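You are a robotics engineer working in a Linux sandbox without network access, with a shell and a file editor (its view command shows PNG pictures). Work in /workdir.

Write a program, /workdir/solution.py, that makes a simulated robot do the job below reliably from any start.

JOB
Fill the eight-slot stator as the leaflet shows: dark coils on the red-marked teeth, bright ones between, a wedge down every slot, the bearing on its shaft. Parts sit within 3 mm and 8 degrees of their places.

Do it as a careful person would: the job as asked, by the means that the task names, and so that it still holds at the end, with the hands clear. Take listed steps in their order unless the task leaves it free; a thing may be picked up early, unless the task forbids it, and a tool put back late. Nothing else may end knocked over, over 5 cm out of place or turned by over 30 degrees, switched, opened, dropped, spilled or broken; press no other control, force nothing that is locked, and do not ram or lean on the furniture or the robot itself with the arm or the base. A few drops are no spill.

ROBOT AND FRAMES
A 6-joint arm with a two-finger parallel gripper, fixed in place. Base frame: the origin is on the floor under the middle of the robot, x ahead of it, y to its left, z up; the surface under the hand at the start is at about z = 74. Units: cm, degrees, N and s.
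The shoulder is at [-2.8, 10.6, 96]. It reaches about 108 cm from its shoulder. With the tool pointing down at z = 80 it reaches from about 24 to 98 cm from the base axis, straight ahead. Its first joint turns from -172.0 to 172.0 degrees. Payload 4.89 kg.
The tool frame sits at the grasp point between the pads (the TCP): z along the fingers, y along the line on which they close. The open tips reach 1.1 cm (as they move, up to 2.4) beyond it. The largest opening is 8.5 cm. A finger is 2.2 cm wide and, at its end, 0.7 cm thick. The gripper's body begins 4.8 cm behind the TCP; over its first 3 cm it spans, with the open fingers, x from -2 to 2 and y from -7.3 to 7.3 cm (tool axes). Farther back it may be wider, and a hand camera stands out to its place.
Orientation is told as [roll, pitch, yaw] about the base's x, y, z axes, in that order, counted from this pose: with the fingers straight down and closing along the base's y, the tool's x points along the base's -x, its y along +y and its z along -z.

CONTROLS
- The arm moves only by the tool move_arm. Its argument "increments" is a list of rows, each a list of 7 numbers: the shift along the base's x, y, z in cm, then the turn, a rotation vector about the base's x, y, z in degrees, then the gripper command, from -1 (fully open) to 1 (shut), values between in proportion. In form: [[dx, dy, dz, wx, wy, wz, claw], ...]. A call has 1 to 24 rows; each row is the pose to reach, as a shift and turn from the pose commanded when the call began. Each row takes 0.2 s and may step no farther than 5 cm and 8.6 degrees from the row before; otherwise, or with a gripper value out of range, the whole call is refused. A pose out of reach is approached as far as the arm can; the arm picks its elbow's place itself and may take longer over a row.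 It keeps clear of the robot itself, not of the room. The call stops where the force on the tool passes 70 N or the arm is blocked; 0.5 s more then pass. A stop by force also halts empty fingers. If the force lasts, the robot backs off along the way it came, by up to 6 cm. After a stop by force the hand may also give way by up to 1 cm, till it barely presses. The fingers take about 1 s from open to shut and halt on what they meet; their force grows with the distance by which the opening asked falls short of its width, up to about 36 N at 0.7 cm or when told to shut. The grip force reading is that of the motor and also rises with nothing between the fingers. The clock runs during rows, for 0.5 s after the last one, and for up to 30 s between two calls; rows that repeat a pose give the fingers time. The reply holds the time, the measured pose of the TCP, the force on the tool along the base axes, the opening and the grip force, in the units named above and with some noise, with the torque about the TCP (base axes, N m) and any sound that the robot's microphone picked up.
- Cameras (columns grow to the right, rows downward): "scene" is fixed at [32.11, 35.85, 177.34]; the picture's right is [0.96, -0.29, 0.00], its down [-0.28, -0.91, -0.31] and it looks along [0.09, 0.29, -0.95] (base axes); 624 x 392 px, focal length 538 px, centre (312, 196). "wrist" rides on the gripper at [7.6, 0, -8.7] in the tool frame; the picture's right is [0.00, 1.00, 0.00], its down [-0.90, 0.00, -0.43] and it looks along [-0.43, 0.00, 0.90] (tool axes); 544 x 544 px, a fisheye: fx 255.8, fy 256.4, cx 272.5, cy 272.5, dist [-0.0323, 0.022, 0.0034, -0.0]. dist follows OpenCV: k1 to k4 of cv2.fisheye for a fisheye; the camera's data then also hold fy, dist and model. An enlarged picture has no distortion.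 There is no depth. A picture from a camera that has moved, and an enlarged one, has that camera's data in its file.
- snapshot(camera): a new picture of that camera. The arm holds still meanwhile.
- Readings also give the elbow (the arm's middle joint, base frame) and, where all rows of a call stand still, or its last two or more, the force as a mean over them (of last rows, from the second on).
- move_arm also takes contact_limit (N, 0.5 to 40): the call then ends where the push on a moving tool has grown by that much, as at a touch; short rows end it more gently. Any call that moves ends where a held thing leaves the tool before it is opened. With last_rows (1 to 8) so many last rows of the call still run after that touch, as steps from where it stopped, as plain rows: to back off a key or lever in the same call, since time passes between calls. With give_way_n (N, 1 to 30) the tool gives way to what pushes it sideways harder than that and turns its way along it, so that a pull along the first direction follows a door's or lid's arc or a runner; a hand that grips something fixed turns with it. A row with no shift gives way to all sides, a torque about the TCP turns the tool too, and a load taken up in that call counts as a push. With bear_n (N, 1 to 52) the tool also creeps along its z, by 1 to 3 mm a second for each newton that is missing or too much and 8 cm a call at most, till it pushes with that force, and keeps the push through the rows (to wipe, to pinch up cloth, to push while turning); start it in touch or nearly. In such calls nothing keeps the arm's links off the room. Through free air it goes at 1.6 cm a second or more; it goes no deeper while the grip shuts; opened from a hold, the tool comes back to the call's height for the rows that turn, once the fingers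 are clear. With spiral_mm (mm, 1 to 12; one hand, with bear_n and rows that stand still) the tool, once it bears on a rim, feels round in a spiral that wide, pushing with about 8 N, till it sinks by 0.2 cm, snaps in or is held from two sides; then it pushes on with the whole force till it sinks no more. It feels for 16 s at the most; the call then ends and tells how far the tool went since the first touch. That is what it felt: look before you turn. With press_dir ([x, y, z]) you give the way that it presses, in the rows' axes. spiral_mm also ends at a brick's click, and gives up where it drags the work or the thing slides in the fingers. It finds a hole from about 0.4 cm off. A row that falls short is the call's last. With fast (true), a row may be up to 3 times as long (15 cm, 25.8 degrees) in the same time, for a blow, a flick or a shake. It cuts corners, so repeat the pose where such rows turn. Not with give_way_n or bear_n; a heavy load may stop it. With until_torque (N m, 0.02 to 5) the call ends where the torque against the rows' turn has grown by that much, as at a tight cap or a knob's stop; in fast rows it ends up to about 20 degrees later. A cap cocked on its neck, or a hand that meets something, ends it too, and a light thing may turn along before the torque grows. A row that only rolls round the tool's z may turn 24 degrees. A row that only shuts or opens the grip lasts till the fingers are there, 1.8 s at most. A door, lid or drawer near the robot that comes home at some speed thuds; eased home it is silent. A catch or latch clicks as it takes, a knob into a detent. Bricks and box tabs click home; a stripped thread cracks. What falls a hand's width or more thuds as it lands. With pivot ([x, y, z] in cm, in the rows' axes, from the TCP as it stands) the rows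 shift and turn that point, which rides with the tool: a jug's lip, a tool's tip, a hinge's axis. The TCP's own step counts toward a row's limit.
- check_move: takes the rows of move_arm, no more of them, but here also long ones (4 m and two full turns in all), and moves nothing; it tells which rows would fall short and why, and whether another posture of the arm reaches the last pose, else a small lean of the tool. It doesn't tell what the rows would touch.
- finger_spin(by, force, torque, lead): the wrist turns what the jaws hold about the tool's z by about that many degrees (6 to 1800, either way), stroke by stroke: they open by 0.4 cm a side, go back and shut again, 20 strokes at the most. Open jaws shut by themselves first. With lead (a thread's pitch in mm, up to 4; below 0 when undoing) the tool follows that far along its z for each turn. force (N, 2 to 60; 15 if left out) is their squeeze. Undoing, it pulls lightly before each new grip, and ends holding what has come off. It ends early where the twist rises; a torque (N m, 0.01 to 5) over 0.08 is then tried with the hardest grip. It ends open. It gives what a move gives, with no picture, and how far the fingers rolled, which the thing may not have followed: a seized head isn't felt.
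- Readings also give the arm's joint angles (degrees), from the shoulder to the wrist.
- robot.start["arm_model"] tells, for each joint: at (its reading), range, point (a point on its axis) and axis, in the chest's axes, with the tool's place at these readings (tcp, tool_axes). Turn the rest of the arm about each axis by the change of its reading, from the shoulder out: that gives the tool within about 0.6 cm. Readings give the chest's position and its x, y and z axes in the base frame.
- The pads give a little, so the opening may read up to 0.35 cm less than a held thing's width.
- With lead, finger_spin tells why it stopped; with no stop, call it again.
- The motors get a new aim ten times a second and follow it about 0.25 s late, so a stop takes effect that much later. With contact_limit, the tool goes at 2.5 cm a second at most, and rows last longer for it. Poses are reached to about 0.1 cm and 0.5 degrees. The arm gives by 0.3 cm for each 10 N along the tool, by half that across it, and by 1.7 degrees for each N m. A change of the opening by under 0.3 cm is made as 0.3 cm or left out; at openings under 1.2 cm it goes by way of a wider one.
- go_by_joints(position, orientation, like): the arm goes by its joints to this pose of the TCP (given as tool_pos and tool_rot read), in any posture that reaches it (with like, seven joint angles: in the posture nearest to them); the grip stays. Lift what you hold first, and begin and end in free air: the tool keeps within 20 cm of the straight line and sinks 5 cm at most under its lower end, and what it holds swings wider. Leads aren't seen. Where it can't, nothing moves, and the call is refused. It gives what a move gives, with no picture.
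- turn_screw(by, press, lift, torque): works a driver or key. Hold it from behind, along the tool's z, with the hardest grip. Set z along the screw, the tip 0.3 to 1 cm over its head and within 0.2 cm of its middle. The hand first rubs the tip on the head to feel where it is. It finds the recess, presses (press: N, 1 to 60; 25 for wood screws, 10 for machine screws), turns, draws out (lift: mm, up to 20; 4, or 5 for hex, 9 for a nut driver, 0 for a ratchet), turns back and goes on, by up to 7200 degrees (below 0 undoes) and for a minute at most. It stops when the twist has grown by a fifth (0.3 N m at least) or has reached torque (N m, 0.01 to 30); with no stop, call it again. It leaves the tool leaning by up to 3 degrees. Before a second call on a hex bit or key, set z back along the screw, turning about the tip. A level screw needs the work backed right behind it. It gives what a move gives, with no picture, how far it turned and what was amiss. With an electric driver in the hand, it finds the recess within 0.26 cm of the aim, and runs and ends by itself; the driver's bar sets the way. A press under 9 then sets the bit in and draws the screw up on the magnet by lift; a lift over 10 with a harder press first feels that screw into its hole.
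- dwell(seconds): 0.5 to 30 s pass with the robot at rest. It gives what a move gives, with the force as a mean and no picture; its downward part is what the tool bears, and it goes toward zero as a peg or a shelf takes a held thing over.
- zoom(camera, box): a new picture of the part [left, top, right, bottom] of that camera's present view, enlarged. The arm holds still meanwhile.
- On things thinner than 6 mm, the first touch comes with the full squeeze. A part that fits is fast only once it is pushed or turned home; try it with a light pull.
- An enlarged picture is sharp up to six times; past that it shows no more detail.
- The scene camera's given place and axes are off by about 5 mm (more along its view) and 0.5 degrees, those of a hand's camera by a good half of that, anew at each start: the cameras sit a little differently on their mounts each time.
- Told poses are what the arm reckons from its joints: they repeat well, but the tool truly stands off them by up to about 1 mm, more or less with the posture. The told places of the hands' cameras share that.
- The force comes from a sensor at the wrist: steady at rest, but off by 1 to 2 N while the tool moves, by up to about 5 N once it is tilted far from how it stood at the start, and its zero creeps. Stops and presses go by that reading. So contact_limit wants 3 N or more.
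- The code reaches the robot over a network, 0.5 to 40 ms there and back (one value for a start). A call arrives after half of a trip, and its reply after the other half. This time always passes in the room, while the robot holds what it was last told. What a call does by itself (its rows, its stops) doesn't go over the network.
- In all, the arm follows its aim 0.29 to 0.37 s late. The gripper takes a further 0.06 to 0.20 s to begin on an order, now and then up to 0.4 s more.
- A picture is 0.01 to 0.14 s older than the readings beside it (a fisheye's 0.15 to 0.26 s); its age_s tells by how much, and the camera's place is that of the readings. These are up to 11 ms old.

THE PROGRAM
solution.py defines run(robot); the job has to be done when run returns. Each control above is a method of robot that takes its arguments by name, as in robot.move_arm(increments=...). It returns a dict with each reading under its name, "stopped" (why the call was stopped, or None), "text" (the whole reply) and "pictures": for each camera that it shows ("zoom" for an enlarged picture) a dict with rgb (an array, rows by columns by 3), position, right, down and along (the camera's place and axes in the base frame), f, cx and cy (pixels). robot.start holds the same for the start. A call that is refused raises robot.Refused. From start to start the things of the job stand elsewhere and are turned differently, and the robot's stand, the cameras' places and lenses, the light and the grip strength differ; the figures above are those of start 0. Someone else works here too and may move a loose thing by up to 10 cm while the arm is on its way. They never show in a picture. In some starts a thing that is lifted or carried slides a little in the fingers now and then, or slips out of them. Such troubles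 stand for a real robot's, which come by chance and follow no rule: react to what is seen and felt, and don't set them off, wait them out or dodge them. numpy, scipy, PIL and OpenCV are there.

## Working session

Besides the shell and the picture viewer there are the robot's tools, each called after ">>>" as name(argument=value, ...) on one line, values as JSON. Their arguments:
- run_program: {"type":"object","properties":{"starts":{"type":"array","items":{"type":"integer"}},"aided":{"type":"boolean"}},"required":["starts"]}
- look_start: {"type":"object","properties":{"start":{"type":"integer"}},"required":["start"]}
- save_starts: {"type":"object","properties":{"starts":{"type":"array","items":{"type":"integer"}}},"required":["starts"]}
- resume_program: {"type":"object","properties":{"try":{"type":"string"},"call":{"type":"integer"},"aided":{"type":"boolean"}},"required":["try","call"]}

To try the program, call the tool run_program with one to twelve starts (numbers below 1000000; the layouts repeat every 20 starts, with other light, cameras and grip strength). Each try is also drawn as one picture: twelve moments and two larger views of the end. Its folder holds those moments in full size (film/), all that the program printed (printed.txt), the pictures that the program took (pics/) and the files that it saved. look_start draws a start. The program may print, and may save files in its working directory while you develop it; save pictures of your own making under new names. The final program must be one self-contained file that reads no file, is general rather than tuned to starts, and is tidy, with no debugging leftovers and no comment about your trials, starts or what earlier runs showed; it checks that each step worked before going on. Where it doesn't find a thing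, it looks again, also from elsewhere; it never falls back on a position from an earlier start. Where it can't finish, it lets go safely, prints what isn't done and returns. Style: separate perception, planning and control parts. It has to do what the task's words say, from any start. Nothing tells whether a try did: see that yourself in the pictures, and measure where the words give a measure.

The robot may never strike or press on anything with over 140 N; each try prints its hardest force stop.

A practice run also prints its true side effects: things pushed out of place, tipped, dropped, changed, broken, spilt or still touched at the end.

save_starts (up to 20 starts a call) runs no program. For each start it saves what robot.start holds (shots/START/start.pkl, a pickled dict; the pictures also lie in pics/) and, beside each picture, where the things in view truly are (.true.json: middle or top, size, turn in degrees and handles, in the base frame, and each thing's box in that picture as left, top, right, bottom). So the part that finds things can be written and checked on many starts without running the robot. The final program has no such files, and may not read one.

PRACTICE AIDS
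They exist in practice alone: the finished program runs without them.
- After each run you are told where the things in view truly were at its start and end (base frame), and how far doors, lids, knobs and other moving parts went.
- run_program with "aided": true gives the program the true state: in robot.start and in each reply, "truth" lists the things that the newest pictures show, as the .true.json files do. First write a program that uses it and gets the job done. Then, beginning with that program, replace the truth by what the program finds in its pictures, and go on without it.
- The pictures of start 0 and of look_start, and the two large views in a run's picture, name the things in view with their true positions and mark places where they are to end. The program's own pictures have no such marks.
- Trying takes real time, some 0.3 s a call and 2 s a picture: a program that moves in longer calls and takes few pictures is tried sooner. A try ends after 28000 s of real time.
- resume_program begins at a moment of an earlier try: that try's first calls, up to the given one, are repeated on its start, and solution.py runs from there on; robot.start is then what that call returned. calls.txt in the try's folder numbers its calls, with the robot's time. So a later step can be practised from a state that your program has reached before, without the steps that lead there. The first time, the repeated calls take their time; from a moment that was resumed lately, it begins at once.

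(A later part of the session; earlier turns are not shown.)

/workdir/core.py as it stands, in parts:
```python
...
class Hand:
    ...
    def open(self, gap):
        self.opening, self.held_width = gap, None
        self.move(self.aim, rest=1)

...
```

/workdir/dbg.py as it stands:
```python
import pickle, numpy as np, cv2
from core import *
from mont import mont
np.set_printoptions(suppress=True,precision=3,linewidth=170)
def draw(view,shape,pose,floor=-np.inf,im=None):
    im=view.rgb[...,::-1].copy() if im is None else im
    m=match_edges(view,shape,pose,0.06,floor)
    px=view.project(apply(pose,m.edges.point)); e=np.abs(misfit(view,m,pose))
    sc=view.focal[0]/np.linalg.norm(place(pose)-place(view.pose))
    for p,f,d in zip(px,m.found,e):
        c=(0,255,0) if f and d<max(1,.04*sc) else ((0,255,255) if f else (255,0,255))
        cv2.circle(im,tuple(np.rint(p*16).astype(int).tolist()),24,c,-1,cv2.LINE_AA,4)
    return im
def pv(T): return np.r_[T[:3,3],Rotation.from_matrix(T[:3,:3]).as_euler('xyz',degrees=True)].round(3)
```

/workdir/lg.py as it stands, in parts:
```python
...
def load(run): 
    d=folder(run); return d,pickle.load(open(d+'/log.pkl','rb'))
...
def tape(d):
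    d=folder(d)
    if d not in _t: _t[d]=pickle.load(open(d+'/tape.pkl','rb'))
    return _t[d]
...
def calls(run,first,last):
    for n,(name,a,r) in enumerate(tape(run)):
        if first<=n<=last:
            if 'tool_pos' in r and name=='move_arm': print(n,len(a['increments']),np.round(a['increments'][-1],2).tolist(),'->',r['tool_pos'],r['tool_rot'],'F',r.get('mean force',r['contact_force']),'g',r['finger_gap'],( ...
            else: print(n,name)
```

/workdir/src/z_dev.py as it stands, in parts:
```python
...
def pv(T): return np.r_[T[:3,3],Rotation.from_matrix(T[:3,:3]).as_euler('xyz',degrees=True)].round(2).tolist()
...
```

>>> run_program(starts=[0,7,13,5,18,12], aided=true)

```text
start 0: the program ran to its end; ended at 172 s after 118 calls; force stops 0; side effects: none; picture: runs/019_start0/film.png
truly, at the start (base frame, cm): dark running coil middle [23.7, 77.4, 77.4], turned 45.0 degrees; broad bamboo wedge middle [56.9, 44.2, 76.8], turned 45.0 degrees; bright starting coil middle [28.6, 82.4, 77.4], turned 45.0 degrees; broad bamboo wedge middle [60.5, 40.7, 76.8], turned 45.0 degrees; dark running coil middle [32.2, 78.8, 77.4], turned 45.0 degrees; broad bamboo wedge middle [64.0, 37.1, 76.8], turned 45.0 degrees; bright starting coil middle [27.2, 73.9, 77.4], turned 45.0 degrees; broad bamboo wedge middle [67.5, 33.6, 76.8], turned 45.0 degrees; dark running coil middle [30.8, 70.4, 77.4], turned 45.0 degrees; broad bamboo wedge middle [61.9, 49.1, 76.8], turned 45.0 degrees; bright starting coil middle [35.7, 75.3, 77.4], turned 45.0 degrees; broad bamboo wedge middle [65.4, 45.6, 76.8], turned 45.0 degrees; dark running coil middle [39.2, 71.8, 77.4], turned 45.0 degrees; broad bamboo wedge middle [68.9, 42.1, 76.8], turned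 45.0 degrees; bright starting coil middle [34.3, 66.8, 77.4], turned 45.0 degrees; broad bamboo wedge middle [72.5, 38.5, 76.8], turned 45.0 degrees
truly, at the end (base frame, cm): dark running coil middle [23.7, 77.4, 77.4], turned 45.0 degrees; broad bamboo wedge middle [56.9, 44.2, 76.8], turned 45.0 degrees; bright starting coil middle [28.6, 82.4, 77.4], turned 45.0 degrees; broad bamboo wedge middle [60.5, 40.7, 76.8], turned 45.0 degrees; dark running coil middle [32.2, 78.8, 77.4], turned 45.0 degrees; broad bamboo wedge middle [64.0, 37.1, 76.8], turned 45.0 degrees; bright starting coil middle [27.2, 73.9, 77.4], turned 45.0 degrees; broad bamboo wedge middle [67.5, 33.6, 76.8], turned 45.0 degrees; dark running coil middle [49.8, 59.7, 82.1], turned 45.0 degrees; broad bamboo wedge middle [61.9, 49.1, 76.8], turned 45.0 degrees; bright starting coil middle [35.7, 75.3, 77.4], turned 45.0 degrees; broad bamboo wedge middle [65.4, 45.6, 76.8], turned 45.0 degrees; dark running coil middle [39.2, 71.8, 77.4], turned 45.0 degrees; broad bamboo wedge middle [68.9, 42.1, 76.8], turned 45.0 degrees; bright starting coil middle [34.3, 66.8, 77.4], turned 45.0 degrees; broad bamboo wedge middle [72.5, 38.5, 76.8], turned 45.0 degrees
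Stopped: the dark coil on tooth 1 does not go home
Not done: dark coil on tooth 1, dark coil on tooth 5, dark coil on tooth 3, dark coil on tooth 7, bright coil on tooth 2, bright coil on tooth 8, bright coil on tooth 4, bright coil on tooth 6, wedge on slot 1, wedge on slot 8, wedge on slot 2, wedge on slot 7, wedge on slot 4, wedge on slot 5, wedge on slot 3, wedge on slot 6, bearing on the shaft
real 188 []

start 7: the program ran to its end; ended at 236 s after 178 calls; force stops 0; side effects: none; picture: runs/019_start7/film.png
truly, at the start (base frame, cm): dark running coil middle [16.6, 84.5, 77.4], turned 45.0 degrees; broad bamboo wedge middle [49.9, 51.3, 76.8], turned 45.0 degrees; bright starting coil middle [21.6, 89.4, 77.4], turned 45.0 degrees; broad bamboo wedge middle [53.4, 47.7, 76.8], turned 45.0 degrees; dark running coil middle [25.1, 85.9, 77.4], turned 45.0 degrees; broad bamboo wedge middle [56.9, 44.2, 76.8], turned 45.0 degrees; bright starting coil middle [20.2, 81.0, 77.4], turned 45.0 degrees; broad bamboo wedge middle [60.5, 40.7, 76.8], turned 45.0 degrees; dark running coil middle [23.7, 77.4, 77.4], turned 45.0 degrees; broad bamboo wedge middle [54.8, 56.2, 76.8], turned 45.0 degrees; bright starting coil middle [28.6, 82.4, 77.4], turned 45.0 degrees; broad bamboo wedge middle [58.3, 52.7, 76.8], turned 45.0 degrees; dark running coil middle [32.2, 78.8, 77.4], turned 45.0 degrees; broad bamboo wedge middle [61.9, 49.1, 76.8], turned 45.0 degrees; bright starting coil middle [27.2, 73.9, 77.4], turned 45.0 degrees; broad bamboo wedge middle [65.4, 45.6, 76.8], turned 45.0 degrees
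truly, at the end (base frame, cm): dark running coil middle [16.6, 84.5, 77.4], turned 45.0 degrees; broad bamboo wedge middle [49.9, 51.3, 76.8], turned 45.0 degrees; bright starting coil middle [21.6, 89.4, 77.4], turned 45.0 degrees; broad bamboo wedge middle [53.4, 47.7, 76.8], turned 45.0 degrees; dark running coil middle [25.1, 85.9, 77.4], turned 45.0 degrees; broad bamboo wedge middle [56.9, 44.2, 76.8], turned 45.0 degrees; bright starting coil middle [20.2, 81.0, 77.4], turned 45.0 degrees; broad bamboo wedge middle [60.5, 40.7, 76.8], turned 45.0 degrees; dark running coil middle [42.7, 66.7, 82.1], turned 45.0 degrees; broad bamboo wedge middle [54.8, 56.2, 76.8], turned 45.0 degrees; bright starting coil middle [28.6, 82.4, 77.4], turned 45.0 degrees; broad bamboo wedge middle [58.3, 52.7, 76.8], turned 45.0 degrees; dark running coil middle [36.3, 60.2, 82.1], turned 46.0 degrees; broad bamboo wedge middle [61.9, 49.1, 76.8], turned 45.0 degrees; bright starting coil middle [27.2, 73.9, 77.4], turned 45.0 degrees; broad bamboo wedge middle [65.4, 45.6, 76.8], turned 45.0 degrees
Stopped: the dark coil on tooth 5 does not go home
Not done: dark coil on tooth 5, dark coil on tooth 3, dark coil on tooth 7, bright coil on tooth 2, bright coil on tooth 8, bright coil on tooth 4, bright coil on tooth 6, wedge on slot 1, wedge on slot 8, wedge on slot 2, wedge on slot 7, wedge on slot 4, wedge on slot 5, wedge on slot 3, wedge on slot 6, bearing on the shaft
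real 237 [(85, 'held')]

start 13: the program ran to its end; ended at 215 s after 131 calls; force stops 0; side effects: none; picture: runs/019_start13/film.png
truly, at the start (base frame, cm): dark running coil middle [16.6, 91.6, 77.4], turned 45.0 degrees; broad bamboo wedge middle [49.9, 58.3, 76.8], turned 45.0 degrees; bright starting coil middle [21.6, 96.5, 77.4], turned 45.0 degrees; broad bamboo wedge middle [53.4, 54.8, 76.8], turned 45.0 degrees; dark running coil middle [25.1, 93.0, 77.4], turned 45.0 degrees; broad bamboo wedge middle [56.9, 51.3, 76.8], turned 45.0 degrees; bright starting coil middle [20.2, 88.0, 77.4], turned 45.0 degrees; broad bamboo wedge middle [60.5, 47.7, 76.8], turned 45.0 degrees; dark running coil middle [23.7, 84.5, 77.4], turned 45.0 degrees; broad bamboo wedge middle [54.8, 63.3, 76.8], turned 45.0 degrees; bright starting coil middle [28.6, 89.4, 77.4], turned 45.0 degrees; broad bamboo wedge middle [58.3, 59.7, 76.8], turned 45.0 degrees; dark running coil middle [32.2, 85.9, 77.4], turned 45.0 degrees; broad bamboo wedge middle [61.9, 56.2, 76.8], turned 45.0 degrees; bright starting coil middle [27.2, 81.0, 77.4], turned 45.0 degrees; broad bamboo wedge middle [65.4, 52.7, 76.8], turned 45.0 degrees
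truly, at the end (base frame, cm): dark running coil middle [16.6, 91.6, 77.4], turned 45.0 degrees; broad bamboo wedge middle [49.9, 58.3, 76.8], turned 45.0 degrees; bright starting coil middle [21.6, 96.5, 77.4], turned 45.0 degrees; broad bamboo wedge middle [53.4, 54.8, 76.8], turned 45.0 degrees; dark running coil middle [25.1, 93.0, 77.4], turned 45.0 degrees; broad bamboo wedge middle [56.9, 51.3, 76.8], turned 45.0 degrees; bright starting coil middle [20.2, 88.0, 77.4], turned 45.0 degrees; broad bamboo wedge middle [60.5, 47.7, 76.8], turned 45.0 degrees; dark running coil middle [42.7, 73.9, 82.1], turned 45.0 degrees; broad bamboo wedge middle [54.8, 63.3, 76.8], turned 45.0 degrees; bright starting coil middle [28.6, 89.4, 77.4], turned 45.0 degrees; broad bamboo wedge middle [58.3, 59.7, 76.8], turned 45.0 degrees; dark running coil middle [32.2, 85.9, 77.4], turned 45.0 degrees; broad bamboo wedge middle [61.9, 56.2, 76.8], turned 45.0 degrees; bright starting coil middle [27.2, 81.0, 77.4], turned 45.0 degrees; broad bamboo wedge middle [65.4, 52.7, 76.8], turned 45.0 degrees
Stopped: the dark coil on tooth 1 does not go home
Not done: dark coil on tooth 1, dark coil on tooth 5, dark coil on tooth 3, dark coil on tooth 7, bright coil on tooth 2, bright coil on tooth 8, bright coil on tooth 4, bright coil on tooth 6, wedge on slot 1, wedge on slot 8, wedge on slot 2, wedge on slot 7, wedge on slot 4, wedge on slot 5, wedge on slot 3, wedge on slot 6, bearing on the shaft
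real 227 []

start 5: the program ran to its end; ended at 174 s after 118 calls; force stops 0; side effects: none; picture: runs/019_start5/film.png
truly, at the start (base frame, cm): dark running coil middle [56.5, 53.0, 77.4], turned 0.0 degrees; broad bamboo wedge middle [56.5, 6.0, 76.8], turned 0.0 degrees; bright starting coil middle [63.5, 53.0, 77.4], turned 0.0 degrees; broad bamboo wedge middle [56.5, 1.0, 76.8], turned 0.0 degrees; dark running coil middle [63.5, 48.0, 77.4], turned 0.0 degrees; broad bamboo wedge middle [56.5, -4.0, 76.8], turned 0.0 degrees; bright starting coil middle [56.5, 48.0, 77.4], turned 0.0 degrees; broad bamboo wedge middle [56.5, -9.0, 76.8], turned 0.0 degrees; dark running coil middle [56.5, 43.0, 77.4], turned 0.0 degrees; broad bamboo wedge middle [63.5, 6.0, 76.8], turned 0.0 degrees; bright starting coil middle [63.5, 43.0, 77.4], turned 0.0 degrees; broad bamboo wedge middle [63.5, 1.0, 76.8], turned 0.0 degrees; dark running coil middle [63.5, 38.0, 77.4], turned 0.0 degrees; broad bamboo wedge middle [63.5, -4.0, 76.8], turned 0.0 degrees; bright starting coil middle [56.5, 38.0, 77.4], turned 0.0 degrees; broad bamboo wedge middle [63.5, -9.0, 76.8], turned 0.0 degrees
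truly, at the end (base frame, cm): dark running coil middle [56.5, 53.0, 77.4], turned 0.0 degrees; broad bamboo wedge middle [56.5, 6.0, 76.8], turned 0.0 degrees; bright starting coil middle [63.5, 53.0, 77.4], turned 0.0 degrees; broad bamboo wedge middle [56.5, 1.0, 76.8], turned 0.0 degrees; dark running coil middle [63.5, 48.0, 77.4], turned 0.0 degrees; broad bamboo wedge middle [56.5, -4.0, 76.8], turned 0.0 degrees; bright starting coil middle [56.5, 48.0, 77.4], turned 0.0 degrees; broad bamboo wedge middle [56.5, -9.0, 76.8], turned 0.0 degrees; dark running coil middle [62.4, 22.1, 82.1], turned 0.0 degrees; broad bamboo wedge middle [63.5, 6.0, 76.8], turned 0.0 degrees; bright starting coil middle [63.5, 43.0, 77.4], turned 0.0 degrees; broad bamboo wedge middle [63.5, 1.0, 76.8], turned 0.0 degrees; dark running coil middle [63.5, 38.0, 77.4], turned 0.0 degrees; broad bamboo wedge middle [63.5, -4.0, 76.8], turned 0.0 degrees; bright starting coil middle [56.5, 38.0, 77.4], turned 0.0 degrees; broad bamboo wedge middle [63.5, -9.0, 76.8], turned 0.0 degrees
Stopped: the dark coil on tooth 1 does not go home
Not done: dark coil on tooth 1, dark coil on tooth 5, dark coil on tooth 3, dark coil on tooth 7, bright coil on tooth 2, bright coil on tooth 8, bright coil on tooth 4, bright coil on tooth 6, wedge on slot 1, wedge on slot 8, wedge on slot 2, wedge on slot 7, wedge on slot 4, wedge on slot 5, wedge on slot 3, wedge on slot 6, bearing on the shaft
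real 205 []

start 18: the program ran to its end; ended at 314 s after 187 calls; force stops 0; side effects: none; picture: runs/019_start18/film.png
truly, at the start (base frame, cm): dark running coil middle [6.0, 88.0, 77.4], turned 45.0 degrees; broad bamboo wedge middle [39.2, 54.8, 76.8], turned 45.0 degrees; bright starting coil middle [11.0, 93.0, 77.4], turned 45.0 degrees; broad bamboo wedge middle [42.8, 51.3, 76.8], turned 45.0 degrees; dark running coil middle [14.5, 89.4, 77.4], turned 45.0 degrees; broad bamboo wedge middle [46.3, 47.7, 76.8], turned 45.0 degrees; bright starting coil middle [9.5, 84.5, 77.4], turned 45.0 degrees; broad bamboo wedge middle [49.9, 44.2, 76.8], turned 45.0 degrees; dark running coil middle [13.1, 81.0, 77.4], turned 45.0 degrees; broad bamboo wedge middle [44.2, 59.8, 76.8], turned 45.0 degrees; bright starting coil middle [18.0, 85.9, 77.4], turned 45.0 degrees; broad bamboo wedge middle [47.7, 56.2, 76.8], turned 45.0 degrees; dark running coil middle [21.6, 82.4, 77.4], turned 45.0 degrees; broad bamboo wedge middle [51.3, 52.7, 76.8], turned 45.0 degrees; bright starting coil middle [16.6, 77.4, 77.4], turned 45.0 degrees; broad bamboo wedge middle [54.8, 49.1, 76.8], turned 45.0 degrees
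truly, at the end (base frame, cm): dark running coil middle [6.0, 88.0, 77.4], turned 45.0 degrees; broad bamboo wedge middle [39.2, 54.8, 76.8], turned 45.0 degrees; bright starting coil middle [11.0, 93.0, 77.4], turned 45.0 degrees; broad bamboo wedge middle [42.8, 51.3, 76.8], turned 45.0 degrees; dark running coil middle [14.5, 89.4, 77.4], turned 45.0 degrees; broad bamboo wedge middle [46.3, 47.7, 76.8], turned 45.0 degrees; bright starting coil middle [9.5, 84.5, 77.4], turned 45.0 degrees; broad bamboo wedge middle [49.9, 44.2, 76.8], turned 45.0 degrees; dark running coil middle [32.0, 70.3, 82.1], turned -135.0 degrees; broad bamboo wedge middle [44.2, 59.8, 76.8], turned 45.0 degrees; bright starting coil middle [18.0, 85.9, 77.4], turned 45.0 degrees; broad bamboo wedge middle [47.7, 56.2, 76.8], turned 45.0 degrees; dark running coil middle [21.6, 82.4, 77.4], turned 45.0 degrees; broad bamboo wedge middle [51.3, 52.7, 76.8], turned 45.0 degrees; bright starting coil middle [16.6, 77.4, 77.4], turned 45.0 degrees; broad bamboo wedge middle [54.8, 49.1, 76.8], turned 45.0 degrees
Stopped: the dark coil on tooth 1 does not go home
Not done: dark coil on tooth 1, dark coil on tooth 5, dark coil on tooth 3, dark coil on tooth 7, bright coil on tooth 2, bright coil on tooth 8, bright coil on tooth 4, bright coil on tooth 6, wedge on slot 1, wedge on slot 8, wedge on slot 2, wedge on slot 7, wedge on slot 5, wedge on slot 4, wedge on slot 3, wedge on slot 6, bearing on the shaft
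real 314 [(36, 'lost'), (74, 'lost'), (185, 'astray')]

start 12: the program ran to its end; ended at 173 s after 118 calls; force stops 1, the hardest at 70 N; side effects: none; picture: runs/019_start12/film.png
truly, at the start (base frame, cm): dark running coil middle [56.5, 43.0, 77.4], turned 0.0 degrees; broad bamboo wedge middle [56.5, -4.0, 76.8], turned 0.0 degrees; bright starting coil middle [63.5, 43.0, 77.4], turned 0.0 degrees; broad bamboo wedge middle [56.5, -9.0, 76.8], turned 0.0 degrees; dark running coil middle [63.5, 38.0, 77.4], turned 0.0 degrees; broad bamboo wedge middle [56.5, -14.0, 76.8], turned 0.0 degrees; bright starting coil middle [56.5, 38.0, 77.4], turned 0.0 degrees; broad bamboo wedge middle [56.5, -19.0, 76.8], turned 0.0 degrees; dark running coil middle [56.5, 33.0, 77.4], turned 0.0 degrees; broad bamboo wedge middle [63.5, -4.0, 76.8], turned 0.0 degrees; bright starting coil middle [63.5, 33.0, 77.4], turned 0.0 degrees; broad bamboo wedge middle [63.5, -9.0, 76.8], turned 0.0 degrees; dark running coil middle [63.5, 28.0, 77.4], turned 0.0 degrees; broad bamboo wedge middle [63.5, -14.0, 76.8], turned 0.0 degrees; bright starting coil middle [56.5, 28.0, 77.4], turned 0.0 degrees; broad bamboo wedge middle [63.5, -19.0, 76.8], turned 0.0 degrees
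truly, at the end (base frame, cm): dark running coil middle [56.5, 43.0, 77.4], turned 0.0 degrees; broad bamboo wedge middle [56.5, -4.0, 76.8], turned 0.0 degrees; bright starting coil middle [63.5, 43.0, 77.4], turned 0.0 degrees; broad bamboo wedge middle [56.5, -9.0, 76.8], turned 0.0 degrees; dark running coil middle [63.5, 38.0, 77.4], turned 0.0 degrees; broad bamboo wedge middle [56.5, -14.0, 76.8], turned 0.0 degrees; bright starting coil middle [56.5, 38.0, 77.4], turned 0.0 degrees; broad bamboo wedge middle [56.5, -19.0, 76.8], turned 0.0 degrees; dark running coil middle [62.5, 12.0, 82.1], turned 0.0 degrees; broad bamboo wedge middle [63.5, -4.0, 76.8], turned 0.0 degrees; bright starting coil middle [63.5, 33.0, 77.4], turned 0.0 degrees; broad bamboo wedge middle [63.5, -9.0, 76.8], turned 0.0 degrees; dark running coil middle [63.5, 28.0, 77.4], turned 0.0 degrees; broad bamboo wedge middle [63.5, -14.0, 76.8], turned 0.0 degrees; bright starting coil middle [56.5, 28.0, 77.4], turned 0.0 degrees; broad bamboo wedge middle [63.5, -19.0, 76.8], turned 0.0 degrees
Stopped: the dark coil on tooth 1 does not go home
Not done: dark coil on tooth 1, dark coil on tooth 5, dark coil on tooth 3, dark coil on tooth 7, bright coil on tooth 2, bright coil on tooth 8, bright coil on tooth 4, bright coil on tooth 6, wedge on slot 1, wedge on slot 8, wedge on slot 2, wedge on slot 7, wedge on slot 4, wedge on slot 5, wedge on slot 3, wedge on slot 6, bearing on the shaft
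real 197 []
```

```bash
cd /workdir && for s in 0 7 18 12; do python3 rep.py 019_start$s; done; python3 -c "
from lg import *
calls('019_start0',30,62)"
```

```text
S 46.73 56.57 83.23 0.0 0.0 45.1 off [ 0.09  0.26  0.1   0.09  0.01 -0.22] err 0.21 [0.87 0.96 0.91 0.88 0.94 0.97]
survey we1.00 we1.00 we1.00 we1.00 da0.93 da0.92 we0.90 be0.90 da0.89 we0.89 we0.88 da0.88 we0.87 br0.86 br0.77 br0.77 br0.73 we0.71
da c30 0.91 |tooth 1 ax1 l0 |g 2.64 F1 |k0.87 m0.87 |h -0.07 0.00 -0.08 1.3 t0 |stays 0.94 |P0/0.00/0.05 |enter 1.42 |P6/0.00/1.52 |felt 1.82 |P4/0.04/0.26 |P2/0.07/0.36 |felt -0.18 False |v 0.30 0.04 -0.15 -0.1 s0.77 |P7/0.06/0.34 |felt -0.16 False |v 0.25 0.03 -0.07 -0.3 s0.79 |P6/0.04/0.28 |felt -0.22 False |v 0.28 0.01 -0.08 -0.3 s0.79 |end 
S 39.67 63.60 83.31 0.0 0.0 45.5 off [-0.12 -0.15 -0.22  0.19  0.42 -0.34] err 0.33 [0.92 0.96 0.91 0.89 0.95 0.89]
survey we1.00 we1.00 we0.99 be0.95 we0.95 da0.93 we0.91 br0.88 da0.86 we0.85 br0.84 we0.84 da0.83 br0.83 br0.81 da0.74 we0.71
da c30 0.88 |tooth 1 ax1 l0 |g 2.63 F0 |k0.85 m0.85 |h -0.00 0.05 -0.02 1.0 t0 |stays 1.00 |P1/0.00/0.07 |enter 1.50 |P4/0.03/0.20 |P2/0.00/0.40 |felt -0.14 False |v 0.23 -0.11 -0.19 -0.7 s0.78
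da c77 0.87 |tooth 5 ax1 l0 |g 2.63 F1 |k0.24 m0.85 |h 0.00 0.04 -1.05 0.8 t0 |stays 0.16 |P-1/0.06/-0.03 |enter 1.41 |P-1/0.00/-0.02 |P1/0.00/-0.03 |felt -0.53 False |v 0.57 -0.01 -0.14 -1.0 s0.79 |P1/0.00/-0.01 |P-0/0.00/0.04 |felt -0.46 False |v 0.57 -0.02 -0.17 -0.2 s0.88 |P1/0.00/-0.01 |P-0/0.00/-0.01 |felt -0.51 False |v 0.56 -0.05 -0.17 -0.7 s0.81 |P1/0.00/0.01 |P0/0.00/0.03 |felt -0.47 False |v 0.58 0.01 -0.20 -0.1 s0.87 |end 
S 29.05 67.17 83.31 0.0 0.0 45.1 off [ 0.01  0.06  0.24 -0.07  0.35  0.05] err 0.25 [0.92 0.97 0.91 0.9  0.97 0.93]
survey we1.00 we1.00 we1.00 we0.99 da0.93 be0.93 we0.90 we0.89 we0.88 we0.88 br0.87 da0.87 br0.85 br0.85 da0.84 br0.82 da0.81
da c30 0.88 |tooth 1 ax1 l0 |g 2.63 F1 |EV36 row 2: the held thi F[-0.7, -0.5, 0.2] |lost 
 search [39, 41][-7.29 21.79 -8.50 0.75]
da c45 0.76
da c49 0.76 |None ax1 l46 |g 2.63 F3 |k0.73 m0.76 |h -0.04 -0.01 0.11 2.1 t? |EV60 row 21: the force o F[1.2, -1.2, 0.9] |down 0.80
da c67 0.92 |tooth 1 ax1 l0 |g 2.63 F1 |EV74 row 14: the held th F[0.9, -0.5, 0.3] |lost  |v 1.59 0.02 -0.10 -0.4 s0.09 |v 2.08 -0.05 -0.13 0.1 s0.13
 search [85, 87][7.88 0.11 -7.09 0.88]
da c91 0.90
da c97 0.91 |tooth 1 ax1 l16 |g 2.63 F1 |k0.84 m0.81 |h -0.12 -0.01 -0.06 0.6 t0 |stays 0.96 |P-1/0.00/0.05 |enter 1.60 |P5/0.00/1.34 |felt 1.64 |P2/0.00/0.31 |P2/0.00/0.40 |felt -0.10 False |v 0.25 -0.02 -0.13 0.1 s0.78 |P5/0.08/0.35 |felt -0.15 False |v 0.29 0.01 -0.15 -0.2 s0.81 |P7/0.07/0.40 |felt -0.10 False |v 0.20 0.02 -0.13 0.3 s0.81 |astray 0.72 0.38 [[  0.706  -0.708   0.     20. |end 
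S 57.98 12.02 83.28 0.0 0.0 -0.1 off [-0.08 -0.18 -0.22 -0.06  0.27  0.1 ] err 0.25 [0.91 0.93 0.88 0.87 0.95 0.91]
survey we1.00 we0.99 we0.99 we0.99 be0.97 da0.91 we0.90 we0.88 br0.87 we0.86 we0.86 da0.83 br0.82 da0.81 br0.81 br0.79 da0.72
da c30 0.90 |tooth 1 ax1 l1 |g 2.65 F1 |k0.87 m0.87 |h -0.01 -0.01 -0.08 1.5 t0 |stays 1.00 |P0/0.00/0.01 |enter 1.44 |P6/0.00/1.49 |felt 1.79 |EV55 row 3: the force on F[0.3, 0.3, 0.1] |P3/0.04/0.26 |P3/0.03/0.35 |felt -0.13 False |v 0.36 -0.01 -0.18 -0.5 s0.83 |P6/0.08/0.50 |felt -0.00 False |v 0.24 -0.02 -0.13 -0.9 s0.86 |P8/0.06/0.37 |felt -0.13 False |v 0.35 0.05 -0.13 0.2 s0.80 |end 
30 zoom
31 3 [0.01, -0.01, -0.34, -0.04, -0.04, 1.01, 0.15] -> [30.84, 70.43, 84.81] [0.1, 0.0, 45.2] F [-0.06, -0.08, -0.14] g 3.6  
32 8 [0.0, -0.0, -4.0, 0.0, -0.0, 0.0, 0.15] -> [30.83, 70.42, 80.78] [0.1, 0.1, 45.2] F [0.1, 0.1, 0.1] g 3.6  
33 6 [0.0, 0.0, -1.5, -0.0, -0.0, -0.0, 0.15] -> [30.86, 70.43, 79.33] [0.1, 0.1, 45.2] F [-0.1, -0.3, 0.5] g 3.6  
34 3 [0.0, 0.0, 0.0, -0.0, -0.0, 0.0, 1.0] -> [30.86, 70.43, 79.35] [0.1, 0.0, 45.2] F [-0.06, -0.12, 0.51] g 2.64  
35 3 [-0.0, -0.0, 1.5, 0.0, 0.0, -0.0, 1.0] -> [30.85, 70.43, 80.81] [0.1, 0.1, 45.2] F [0.0, -0.1, -0.8] g 2.64  
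36 2 [-0.0, 0.0, 4.0, -0.0, 0.0, 0.0, 1.0] -> [30.84, 70.43, 84.79] [0.1, 0.1, 45.2] F [-0.3, -0.3, -0.8] g 2.64  
37 13 [21.56, -8.17, 2.34, -0.1, 0.18, -0.06, 1.0] -> [52.35, 62.24, 87.14] [0.1, 0.1, 45.2] F [0.18, -0.11, -0.6] g 2.64  
38 zoom
39 zoom
40 3 [-0.07, -0.07, -2.92, 0.98, -0.92, -0.04, 1.0] -> [52.3, 62.18, 84.24] [0.0, -1.2, 45.2] F [0.4, 0.3, -0.2] g 2.64  
41 1 [-0.42, -0.43, 0.0, 0.0, -0.0, -0.0, 1.0] -> [51.88, 61.72, 84.22] [0.1, -1.3, 45.2] F [-0.1, 0.5, -0.4] g 2.64  
42 1 [-0.15, -0.15, 0.0, -0.0, 0.0, 0.0, 1.0] -> [51.71, 61.57, 84.22] [0.1, -1.3, 45.2] F [0.4, 0.2, -0.5] g 2.64  
43 1 [-0.15, -0.15, -0.0, -0.0, 0.0, 0.0, 1.0] -> [51.57, 61.42, 84.2] [0.1, -1.3, 45.2] F [0.1, 0.4, 0.0] g 2.64  
44 1 [-0.15, -0.15, 0.0, 0.0, 0.0, 0.0, 1.0] -> [51.44, 61.25, 84.18] [0.1, -1.3, 45.2] F [-0.1, 0.4, -0.1] g 2.64  
45 1 [-0.15, -0.15, 0.0, -0.0, -0.0, 0.0, 1.0] -> [51.32, 61.11, 84.25] [0.1, -1.3, 45.2] F [0.2, -0.4, -0.4] g 2.64  
46 1 [-0.15, -0.15, -0.0, -0.0, -0.0, 0.0, 1.0] -> [51.16, 60.99, 84.26] [0.1, -1.3, 45.2] F [-0.1, -0.2, -0.5] g 2.64  
47 1 [-0.15, -0.15, 0.0, 0.0, 0.0, 0.0, 1.0] -> [50.98, 60.79, 84.22] [0.1, -1.3, 45.2] F [0.0, 0.0, -0.3] g 2.64  
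48 1 [-0.15, -0.15, 0.0, -0.0, 0.0, 0.0, 1.0] -> [50.84, 60.71, 84.2] [0.1, -1.3, 45.2] F [0.3, 0.3, -0.3] g 2.64  
49 1 [-0.15, -0.15, 0.0, -0.0, -0.0, 0.0, 1.0] -> [50.7, 60.57, 84.18] [0.1, -1.3, 45.2] F [-0.1, 0.5, -0.4] g 2.64  
50 2 [0.0, -0.0, -0.0, -0.0, 0.0, 0.0, 0.24] -> [50.7, 60.57, 84.18] [0.1, -1.3, 45.2] F [-0.02, 0.5, -0.2] g 3.24  
51 4 [0.0, -0.0, 3.2, -0.0, 0.0, 0.0, 0.24] -> [50.68, 60.55, 87.43] [0.1, -1.3, 45.2] F [-0.4, -0.1, -0.4] g 3.24  
52 3 [0.81, 0.82, -0.13, -0.84, 0.78, 0.04, 1.0] -> [51.48, 61.31, 87.33] [0.1, -0.2, 45.2] F [-0.03, -0.17, -0.39] g 0.0  
53 2 [-0.0, 0.0, -1.4, -0.0, 0.0, 0.0, 1.0] -> [51.58, 61.47, 86.56] [0.0, -0.3, 45.2] F [-0.6, -0.5, 12.0] g 0.0  
54 1 [-0.15, -0.15, 0.0, -0.0, 0.0, 0.0, 1.0] -> [51.53, 61.38, 86.57] [0.1, -0.6, 45.2] F [2.2, 4.5, 12.5] g 0.0  
55 5 [0.42, 0.43, 4.0, 0.0, -0.0, 0.0, 1.0] -> [51.77, 61.61, 89.9] [0.0, -0.2, 45.2] F [-0.1, 0.1, -0.3] g 0.0  
56 4 [0.01, 0.01, -2.6, -0.0, 0.0, 0.0, 1.0] -> [51.77, 61.61, 87.28] [0.0, -0.2, 45.2] F [0.1, -0.15, 0.12] g 0.0  
57 2 [0.0, 0.0, -1.4, -0.0, 0.0, 0.0, 1.0] -> [51.86, 61.71, 86.47] [0.0, -0.3, 45.2] F [-0.2, 0.3, 10.9] g 0.0  
58 1 [-0.15, -0.15, 0.0, 0.0, 0.0, 0.0, 1.0] -> [51.82, 61.62, 86.46] [0.1, -0.6, 45.2] F [2.0, 3.3, 10.1] g 0.0  
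59 1 [-0.15, -0.15, 0.0, -0.0, -0.0, 0.0, 1.0] -> [51.66, 61.47, 86.5] [0.1, -0.6, 45.2] F [2.6, 3.9, 10.2] g 0.0  
60 1 [-0.15, -0.15, 0.0, 0.0, 0.0, 0.0, 1.0] -> [51.5, 61.31, 86.48] [0.1, -0.6, 45.2] F [2.8, 3.7, 10.4] g 0.0  
61 1 [-0.15, -0.15, 0.0, -0.0, -0.0, 0.0, 1.0] -> [51.4, 61.22, 86.53] [0.0, -0.6, 45.2] F [3.4, 2.9, 11.2] g 0.0  
62 1 [-0.15, -0.15, 0.0, 0.0, -0.0, 0.0, 1.0] -> [51.24, 61.05, 86.53] [0.1, -0.6, 45.2] F [2.9, 3.5, 10.8] g 0.0  
```

```bash
cd /workdir && python3 -c "
from lg import *
calls('019_start12',51,57)
print(tape('019_start12')[55][2]['text'][:400])
print()
calls('019_start18',54,64)
calls('019_start18',182,187)
print(tape('019_start18')[60][2]['text'][:400])
d,L=load('019_start18')
print([ (e['distance'],e['angle'],pv(e['goal'])) for e in L if e['tag']=='astray'])
"
```

```text
51 4 [0.0, 0.0, 3.2, 0.0, -0.0, -0.0, 0.24] -> [63.55, 12.08, 87.44] [-0.4, -1.3, -0.1] F [0.3, 0.1, -0.4] g 3.25  
52 3 [1.19, -0.01, -0.13, 0.61, 1.39, 0.03, 1.0] -> [64.69, 12.0, 87.35] [-0.2, -0.2, -0.1] F [0.18, -0.01, -0.09] g 0.0  
53 2 [-0.0, 0.0, -1.4, 0.0, 0.0, 0.0, 1.0] -> [64.74, 11.99, 86.58] [-0.2, -0.1, -0.1] F [-2.2, 0.3, 15.3] g 0.0  
54 1 [-0.21, 0.0, 0.0, 0.0, 0.0, -0.0, 1.0] -> [64.74, 11.98, 86.59] [-0.1, -0.3, -0.1] F [3.6, -0.8, 14.7] g 0.0  
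55 5 [0.6, -0.0, 4.0, -0.0, 0.0, -0.0, 1.0] -> [65.07, 12.02, 86.68] [0.1, 0.1, -0.1] F [0.3, 0.3, 0.1] g 0.0 stopped in row 3: the force on the tool passed its limit at  
56 3 [0.02, -0.01, 0.67, -0.1, -0.1, 0.02, 1.0] -> [65.05, 12.01, 87.18] [0.1, 0.1, -0.1] F [0.11, -0.03, -0.38] g 0.0  
57 2 [0.0, 0.0, -1.4, -0.0, -0.0, -0.0, 1.0] -> [65.19, 12.0, 86.48] [0.1, 0.0, -0.1] F [1.3, 1.0, 16.1] g 0.0  
time_s: 107.5
tool_pos: [65.07, 12.02, 86.68]
tool_rot: [0.1, 0.1, -0.1]
contact_force: [0.3, 0.3, 0.1]
moment: [-0.05, 0.03, 0.01]
finger_gap: 0.0
grasp_force: 30.1
joint angles: [-1.4, 24.5, 0.0, 102.8, 127.2, 89.9, -1.3]
elbow: [23.6, 0.29, 134.68]
joints allow a turn about the tool's z of: [170.0, -170.0]
chest position: [-0.0, 0.01, 96.0]
chest axes: [[1.0, 0.0, 0.0], [0.0, 1.0, 0.0], [0.0, 0

54 3 [-0.0, -0.0, 1.5, 0.0, -0.0, 0.0, 1.0] -> [7.73, 76.77, 78.1] [-0.1, -45.9, 35.6] F [0.4, -2.5, 0.9] g 2.63  
55 2 [-2.34, -1.67, 2.78, -0.0, 0.0, 0.0, 1.0] -> [5.34, 75.09, 80.94] [0.0, -45.9, 35.5] F [0.3, -2.7, 1.8] g 2.63  
56 21 [15.25, -19.93, 5.11, 11.26, 79.77, -77.83, 1.0] -> [20.61, 55.19, 86.0] [-2.7, 27.2, -55.9] F [-0.6, -0.6, -0.4] g 2.63  
57 9 [3.58, -4.88, -6.08, 18.67, 5.51, -24.4, 1.0] -> [24.19, 50.31, 79.94] [0.1, 46.2, -79.1] F [0.19, -0.39, 0.1] g 2.63  
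58 zoom
59 2 [0.01, -0.01, -1.05, -2.06, -0.37, 0.03, 1.0] -> [24.17, 50.37, 78.91] [0.0, 44.3, -79.1] F [0.2, -0.8, -0.5] g 2.63  
60 21 [0.0, 0.0, -2.02, -0.0, -0.0, 0.0, 1.0] -> [24.23, 50.3, 77.08] [0.0, 44.3, -79.1] F [1.2, -1.2, 0.9] g 2.63 stopped in row 21: the force on the tool changed by as much  
61 2 [-0.0, -0.0, -0.0, 0.0, 0.0, 0.0, 0.15] -> [24.23, 50.3, 77.08] [0.0, 44.3, -79.1] F [0.97, -1.08, 0.39] g 3.64  
62 7 [0.54, -2.74, 4.36, 0.0, -0.0, 0.0, 0.15] -> [24.69, 47.51, 81.41] [0.0, 44.3, -79.2] F [0.3, -0.8, 0.4] g 3.64  
63 21 [-6.4, 3.76, 5.02, -6.38, -45.21, 136.91, 0.15] -> [18.33, 51.29, 86.47] [-0.5, 9.4, 63.3] F [-0.9, -0.3, -0.3] g 3.64  
64 8 [-1.68, 0.99, 0.0, 9.35, -1.01, 37.47, 0.15] -> [16.67, 52.27, 86.49] [0.2, 0.0, 101.0] F [-0.45, -0.22, 0.11] g 3.64  
182 4 [2.11, 7.78, 0.0, 0.0, 0.0, 0.0, -0.41] -> [40.94, 81.91, 92.58] [0.0, 0.1, 45.0] F [-0.92, 0.14, 0.43] g 6.01  
183 zoom
184 4 [0.0, 0.0, 5.0, -0.0, 0.0, 0.0, -0.41] -> [40.88, 81.73, 97.01] [0.1, -0.3, 45.0] F [-0.3, 0.4, 0.0] g 6.01  
185 14 [-20.33, -23.25, 10.38, -0.0, 0.0, 0.0, -1.0] -> [20.5, 58.48, 107.32] [0.1, -0.3, 44.9] F [-1.0, -0.56, -0.15] g 8.53  
186 4 [1.86, 2.13, 1.12, -0.03, 0.01, 0.02, -1.0] -> [22.41, 60.6, 108.45] [0.1, -0.3, 44.9] F [-0.8, -0.8, -0.8] g 8.53  
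187 14 [-1.78, -1.94, -0.43, -0.26, 0.13, 0.19, -1.0] -> [20.58, 58.68, 108.04] [0.1, 0.0, 45.3] F [-0.05, -0.09, -0.21] g 8.53  
time_s: 136.9
tool_pos: [24.23, 50.3, 77.08]
tool_rot: [0.0, 44.3, -79.1]
contact_force: [1.2, -1.2, 0.9]
moment: [0.12, 0.07, 0.11]
finger_gap: 2.63
grasp_force: 27.0
joint angles: [38.0, 38.0, 0.0, 138.6, 200.6, 51.6, 125.5]
elbow: [26.18, 16.7, 129.49]
joints allow a turn about the tool's z of: [50.0, -300.0]
chest position: [0.0, -0.01, 96.02]
chest axes: [[1.0, 0.0, 0.0], [0.0, 1.0, 0.0], [0.
[(np.float64(0.7182278300066143), np.float64(0.3779819053481082), array([ 20.577,  58.667, 108.009,   0.   ,   0.   ,  45.107]))]
```

```bash
cd /workdir && python3 -c "
from lg import *
r=tape('019_start18')[184][2]
print(r['text'][400:], r['stopped'])
print(tape('019_start12')[55][2]['stopped'])
print([k for k in r])
"
```

```text
ow a turn about the tool's z of: [160.0, -180.0]
chest position: [0.0, -0.01, 96.02]
chest axes: [[1.0, 0.0, 0.0], [0.0, 1.0, 0.0], [0.0, 0.0, 1.0]] None
stopped in row 3: the force on the tool passed its limit at 70 N (the readings are from after the stop); the commanded pose is now the measured one
['stopped', 'text', 'time_s', 'tool_pos', 'tool_rot', 'contact_force', 'moment', 'finger_gap', 'grasp_force', 'joint angles', 'elbow', 'out of reach, approached as far as the arm can', "joints allow a turn about the tool's z of", 'chest position', 'chest axes', 'truth', 'pictures']
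```

```bash
cd /workdir && python3 -c "
from lg import *
r=tape('019_start18')[184][2]
print(r['out of reach, approached as far as the arm can'])
import collections
c=collections.Counter()
for run in glob.glob('runs/*/tape.pkl'):
    for n,a,r in pickle.load(open(run,'rb')):
        for k in r: c[k]+=1
print(c)
"

```

```text
row 4 (row 4: joint 3 at its end (1 is at the shoulder); short by 0.7 cm and 0.0 degrees)
Counter({'stopped': 3510, 'text': 3510, 'pictures': 3510, 'truth': 3496, 'time_s': 2815, 'tool_pos': 2815, 'tool_rot': 2815, 'contact_force': 2815, 'moment': 2815, 'finger_gap': 2815, 'grasp_force': 2815, 'joint angles': 2815, 'elbow': 2815, 'chest position': 2815, 'chest axes': 2815, "joints allow a turn about the tool's z of": 2803, 'mean force': 879, 'every row is in reach': 99, 'stops so far': 59, '4.14 times; it has an f, cx and cy of its own': 28, '2.20 times; it has an f, cx and cy of its own': 21, '4.15 times; it has an f, cx and cy of its own': 19, '3.76 times; it has an f, cx and cy of its own': 19, '3.43 times; it has an f, cx and cy of its own': 17, '2.21 times; it has an f, cx and cy of its own': 15, 'taken': 15, '3.75 times; it has an f, cx and cy of its own': 13, 'arm_model': 12, '2.13 times; it has an f, cx and cy of its own': 12, '4.08 times; it has an f, cx and cy of its own': 12, '4.02 times; it has an f, cx and cy of its own': 12, '3.53 times; it has an f, cx and cy of its own': 11, '4.18 times; it has an f, cx and cy of its own': 10, '4.10 times; it has an f, cx and cy of its own': 10, '4.04 times; it has an f, cx and cy of its own': 9, '2.19 times; it has an f, cx and cy of its own': 8, '4.11 times; it has an f, cx and cy of its own': 8, '3.41 times; it has an f, cx and cy of its own': 8, '2.17 times; it has an f, cx and cy of its own':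 8, '4.06 times; it has an f, cx and cy of its own': 7, '3.48 times; it has an f, cx and cy of its own': 7, '4.23 times; it has an f, cx and cy of its own': 7, '1.48 times; it has an f, cx and cy of its own': 6, '2.14 times; it has an f, cx and cy of its own': 6, '3.47 times; it has an f, cx and cy of its own': 6, '4.07 times; it has an f, cx and cy of its own': 6, '1.61 times; it has an f, cx and cy of its own': 5, '2.06 times; it has an f, cx and cy of its own': 5, 'stopped in row 17': 5, '4.03 times; it has an f, cx and cy of its own': 5, '3.64 times; it has an f, cx and cy of its own': 5, '2.86 times; it has an f, cx and cy of its own': 5, '1.51 times; it has an f, cx and cy of its own': 5, '3.59 times; it has an f, cx and cy of its own': 5, '3.56 times; it has an f, cx and cy of its own': 5, '2.12 times; it has an f, cx and cy of its own': 4, '3.40 times; it has an f, cx and cy of its own': 4, '3.44 times; it has an f, cx and cy of its own': 4, '2.10 times; it has an f, cx and cy of its own': 4, '3.32 times; it has an f, cx and cy of its own': 4, '2.15 times; it has an f, cx and cy of its own': 4, '4.45 times; it has an f, cx and cy of its own': 4, '3.39 times; it has an f, cx and cy of its own': 4, '1.76 times; it has an f, cx and cy of its own': 4, '3.58 times; it has an f, cx and cy of its own': 4, '3.51 times; it has an f, cx and cy of its own': 4, '3.77 times; it has an f, cx and cy of its own': 4, '4.12 times; it has an f, cx and cy of its own': 4, '3.46 times; it has an f, cx and cy of its own': 4, '2.16 times; it has an f, cx and cy of its own': 4, '1.52 times; it has an f, cx and cy of its own': 4, 'stopped in row 16': 4, '4.13 times; it has an f, cx and cy of its own': 3, '3.29 times; it has an f, cx and cy of its own': 3, '3.49 times; it has an f, cx and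 cy of its own': 3, '2.07 times; it has an f, cx and cy of its own': 3, '3.42 times; it has an f, cx and cy of its own': 3, '1.62 times; it has an f, cx and cy of its own': 3, '1.45 times; it has an f, cx and cy of its own': 3, '3.99 times; it has an f, cx and cy of its own': 3, '0.50 times; it has an f, cx and cy of its own': 3, '2.01 times; it has an f, cx and cy of its own': 3, '2.27 times; it has an f, cx and cy of its own': 3, '4.16 times; it has an f, cx and cy of its own': 3, '3.15 times; it has an f, cx and cy of its own': 3, '4.19 times; it has an f, cx and cy of its own': 3, '3.19 times; it has an f, cx and cy of its own': 3, '3.33 times; it has an f, cx and cy of its own': 3, '3.55 times; it has an f, cx and cy of its own': 3, '2.11 times; it has an f, cx and cy of its own': 3, '4.57 times; it has an f, cx and cy of its own': 3, '2.75 times; it has an f, cx and cy of its own': 3, '4.05 times; it has an f, cx and cy of its own': 3, '3.68 times; it has an f, cx and cy of its own': 3, '1.46 times; it has an f, cx and cy of its own': 2, '2.90 times; it has an f, cx and cy of its own': 2, '3.31 times; it has an f, cx and cy of its own': 2, 'stopped in row 14': 2, '3.30 times; it has an f, cx and cy of its own': 2, '3.18 times; it has an f, cx and cy of its own': 2, '3.94 times; it has an f, cx and cy of its own': 2, '3.35 times; it has an f, cx and cy of its own': 2, '3.21 times; it has an f, cx and cy of its own': 2, '2.84 times; it has an f, cx and cy of its own': 2, '4.17 times; it has an f, cx and cy of its own': 2, '4.40 times; it has an f, cx and cy of its own': 2, '3.50 times; it has an f, cx and cy of its own': 2, '4.44 times; it has an f, cx and cy of its own': 2, '2.93 times; it has an f, cx and cy of its own': 2, '2.77 times; it has an f, cx and cy of its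 own': 2, 'stopped in row 20': 2, '4.01 times; it has an f, cx and cy of its own': 2, '3.65 times; it has an f, cx and cy of its own': 2, '2.88 times; it has an f, cx and cy of its own': 2, '2.22 times; it has an f, cx and cy of its own': 2, '4.72 times; it has an f, cx and cy of its own': 2, '4.75 times; it has an f, cx and cy of its own': 2, '1.65 times; it has an f, cx and cy of its own': 2, '1.50 times; it has an f, cx and cy of its own': 2, '3.28 times; it has an f, cx and cy of its own': 2, '1.83 times; it has an f, cx and cy of its own': 2, '1.06 times; it has an f, cx and cy of its own': 2, '4.21 times; it has an f, cx and cy of its own': 2, '3.14 times; it has an f, cx and cy of its own': 2, 'stopped in row 3': 2, '2.92 times; it has an f, cx and cy of its own': 2, '2.58 times; it has an f, cx and cy of its own': 2, '3.52 times; it has an f, cx and cy of its own': 2, '1.80 times; it has an f, cx and cy of its own': 1, 'stopped in row 2': 1, '2.23 times; it has an f, cx and cy of its own': 1, 'stopped in row 21': 1, '1.99 times; it has an f, cx and cy of its own': 1, '2.30 times; it has an f, cx and cy of its own': 1, '5.44 times; it has an f, cx and cy of its own': 1, '3.89 times; it has an f, cx and cy of its own': 1, '1.43 times; it has an f, cx and cy of its own': 1, 'out of reach, approached as far as the arm can': 1, 'the forearm leant on something, up to 54 N': 1, 'stopped in row 18': 1, '3.23 times; it has an f, cx and cy of its own': 1, '2.00 times; it has an f, cx and cy of its own': 1, '1.97 times; it has an f, cx and cy of its own': 1, '1.77 times; it has an f, cx and cy of its own': 1, '2.45 times; it has an f, cx and cy of its own': 1, '3.11 times; it has an f, cx and cy of its own': 1, '3.93 times; it has an f, cx and cy of its own': 1, '4.25 times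; it has an f, cx and cy of its own': 1, '1.49 times; it has an f, cx and cy of its own': 1, '2.03 times; it has an f, cx and cy of its own': 1, '4.70 times; it has an f, cx and cy of its own': 1, '3.80 times; it has an f, cx and cy of its own': 1, '2.43 times; it has an f, cx and cy of its own': 1, 'heard': 1, 'stopped in row 5': 1, '2.34 times; it has an f, cx and cy of its own': 1, '5.54 times; it has an f, cx and cy of its own': 1, '4.82 times; it has an f, cx and cy of its own': 1, '0.97 times; it has an f, cx and cy of its own': 1, '3.74 times; it has an f, cx and cy of its own': 1, '3.91 times; it has an f, cx and cy of its own': 1, '3.90 times; it has an f, cx and cy of its own': 1, '2.83 times; it has an f, cx and cy of its own': 1, '4.35 times; it has an f, cx and cy of its own': 1, '4.09 times; it has an f, cx and cy of its own': 1, '3.63 times; it has an f, cx and cy of its own': 1, '2.50 times; it has an f, cx and cy of its own': 1, '2.49 times; it has an f, cx and cy of its own': 1, '3.96 times; it has an f, cx and cy of its own': 1, 'stopped in row 7': 1, '5.47 times; it has an f, cx and cy of its own': 1, '5.31 times; it has an f, cx and cy of its own': 1, '1.60 times; it has an f, cx and cy of its own': 1, '1.82 times; it has an f, cx and cy of its own': 1, '1.09 times; it has an f, cx and cy of its own': 1, '3.60 times; it has an f, cx and cy of its own': 1, '2.39 times; it has an f, cx and cy of its own': 1, '2.08 times; it has an f, cx and cy of its own': 1, '4.56 times; it has an f, cx and cy of its own': 1, '2.38 times; it has an f, cx and cy of its own': 1, '2.96 times; it has an f, cx and cy of its own': 1, '2.25 times; it has an f, cx and cy of its own': 1, '2.73 times; it has an f, cx and cy of its own': 1, '2.04 times; it has an f, cx and cy of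 its own': 1, '2.64 times; it has an f, cx and cy of its own': 1, '1.72 times; it has an f, cx and cy of its own': 1, '4.52 times; it has an f, cx and cy of its own': 1, 'stopped in row 19': 1, '2.36 times; it has an f, cx and cy of its own': 1, '2.37 times; it has an f, cx and cy of its own': 1, '2.32 times; it has an f, cx and cy of its own': 1, '3.45 times; it has an f, cx and cy of its own': 1, '2.09 times; it has an f, cx and cy of its own': 1, '3.12 times; it has an f, cx and cy of its own': 1, '2.91 times; it has an f, cx and cy of its own': 1, '2.59 times; it has an f, cx and cy of its own': 1, '3.34 times; it has an f, cx and cy of its own': 1, '3.17 times; it has an f, cx and cy of its own': 1, '4.41 times; it has an f, cx and cy of its own': 1, '1.47 times; it has an f, cx and cy of its own': 1, '1.08 times; it has an f, cx and cy of its own': 1})
```

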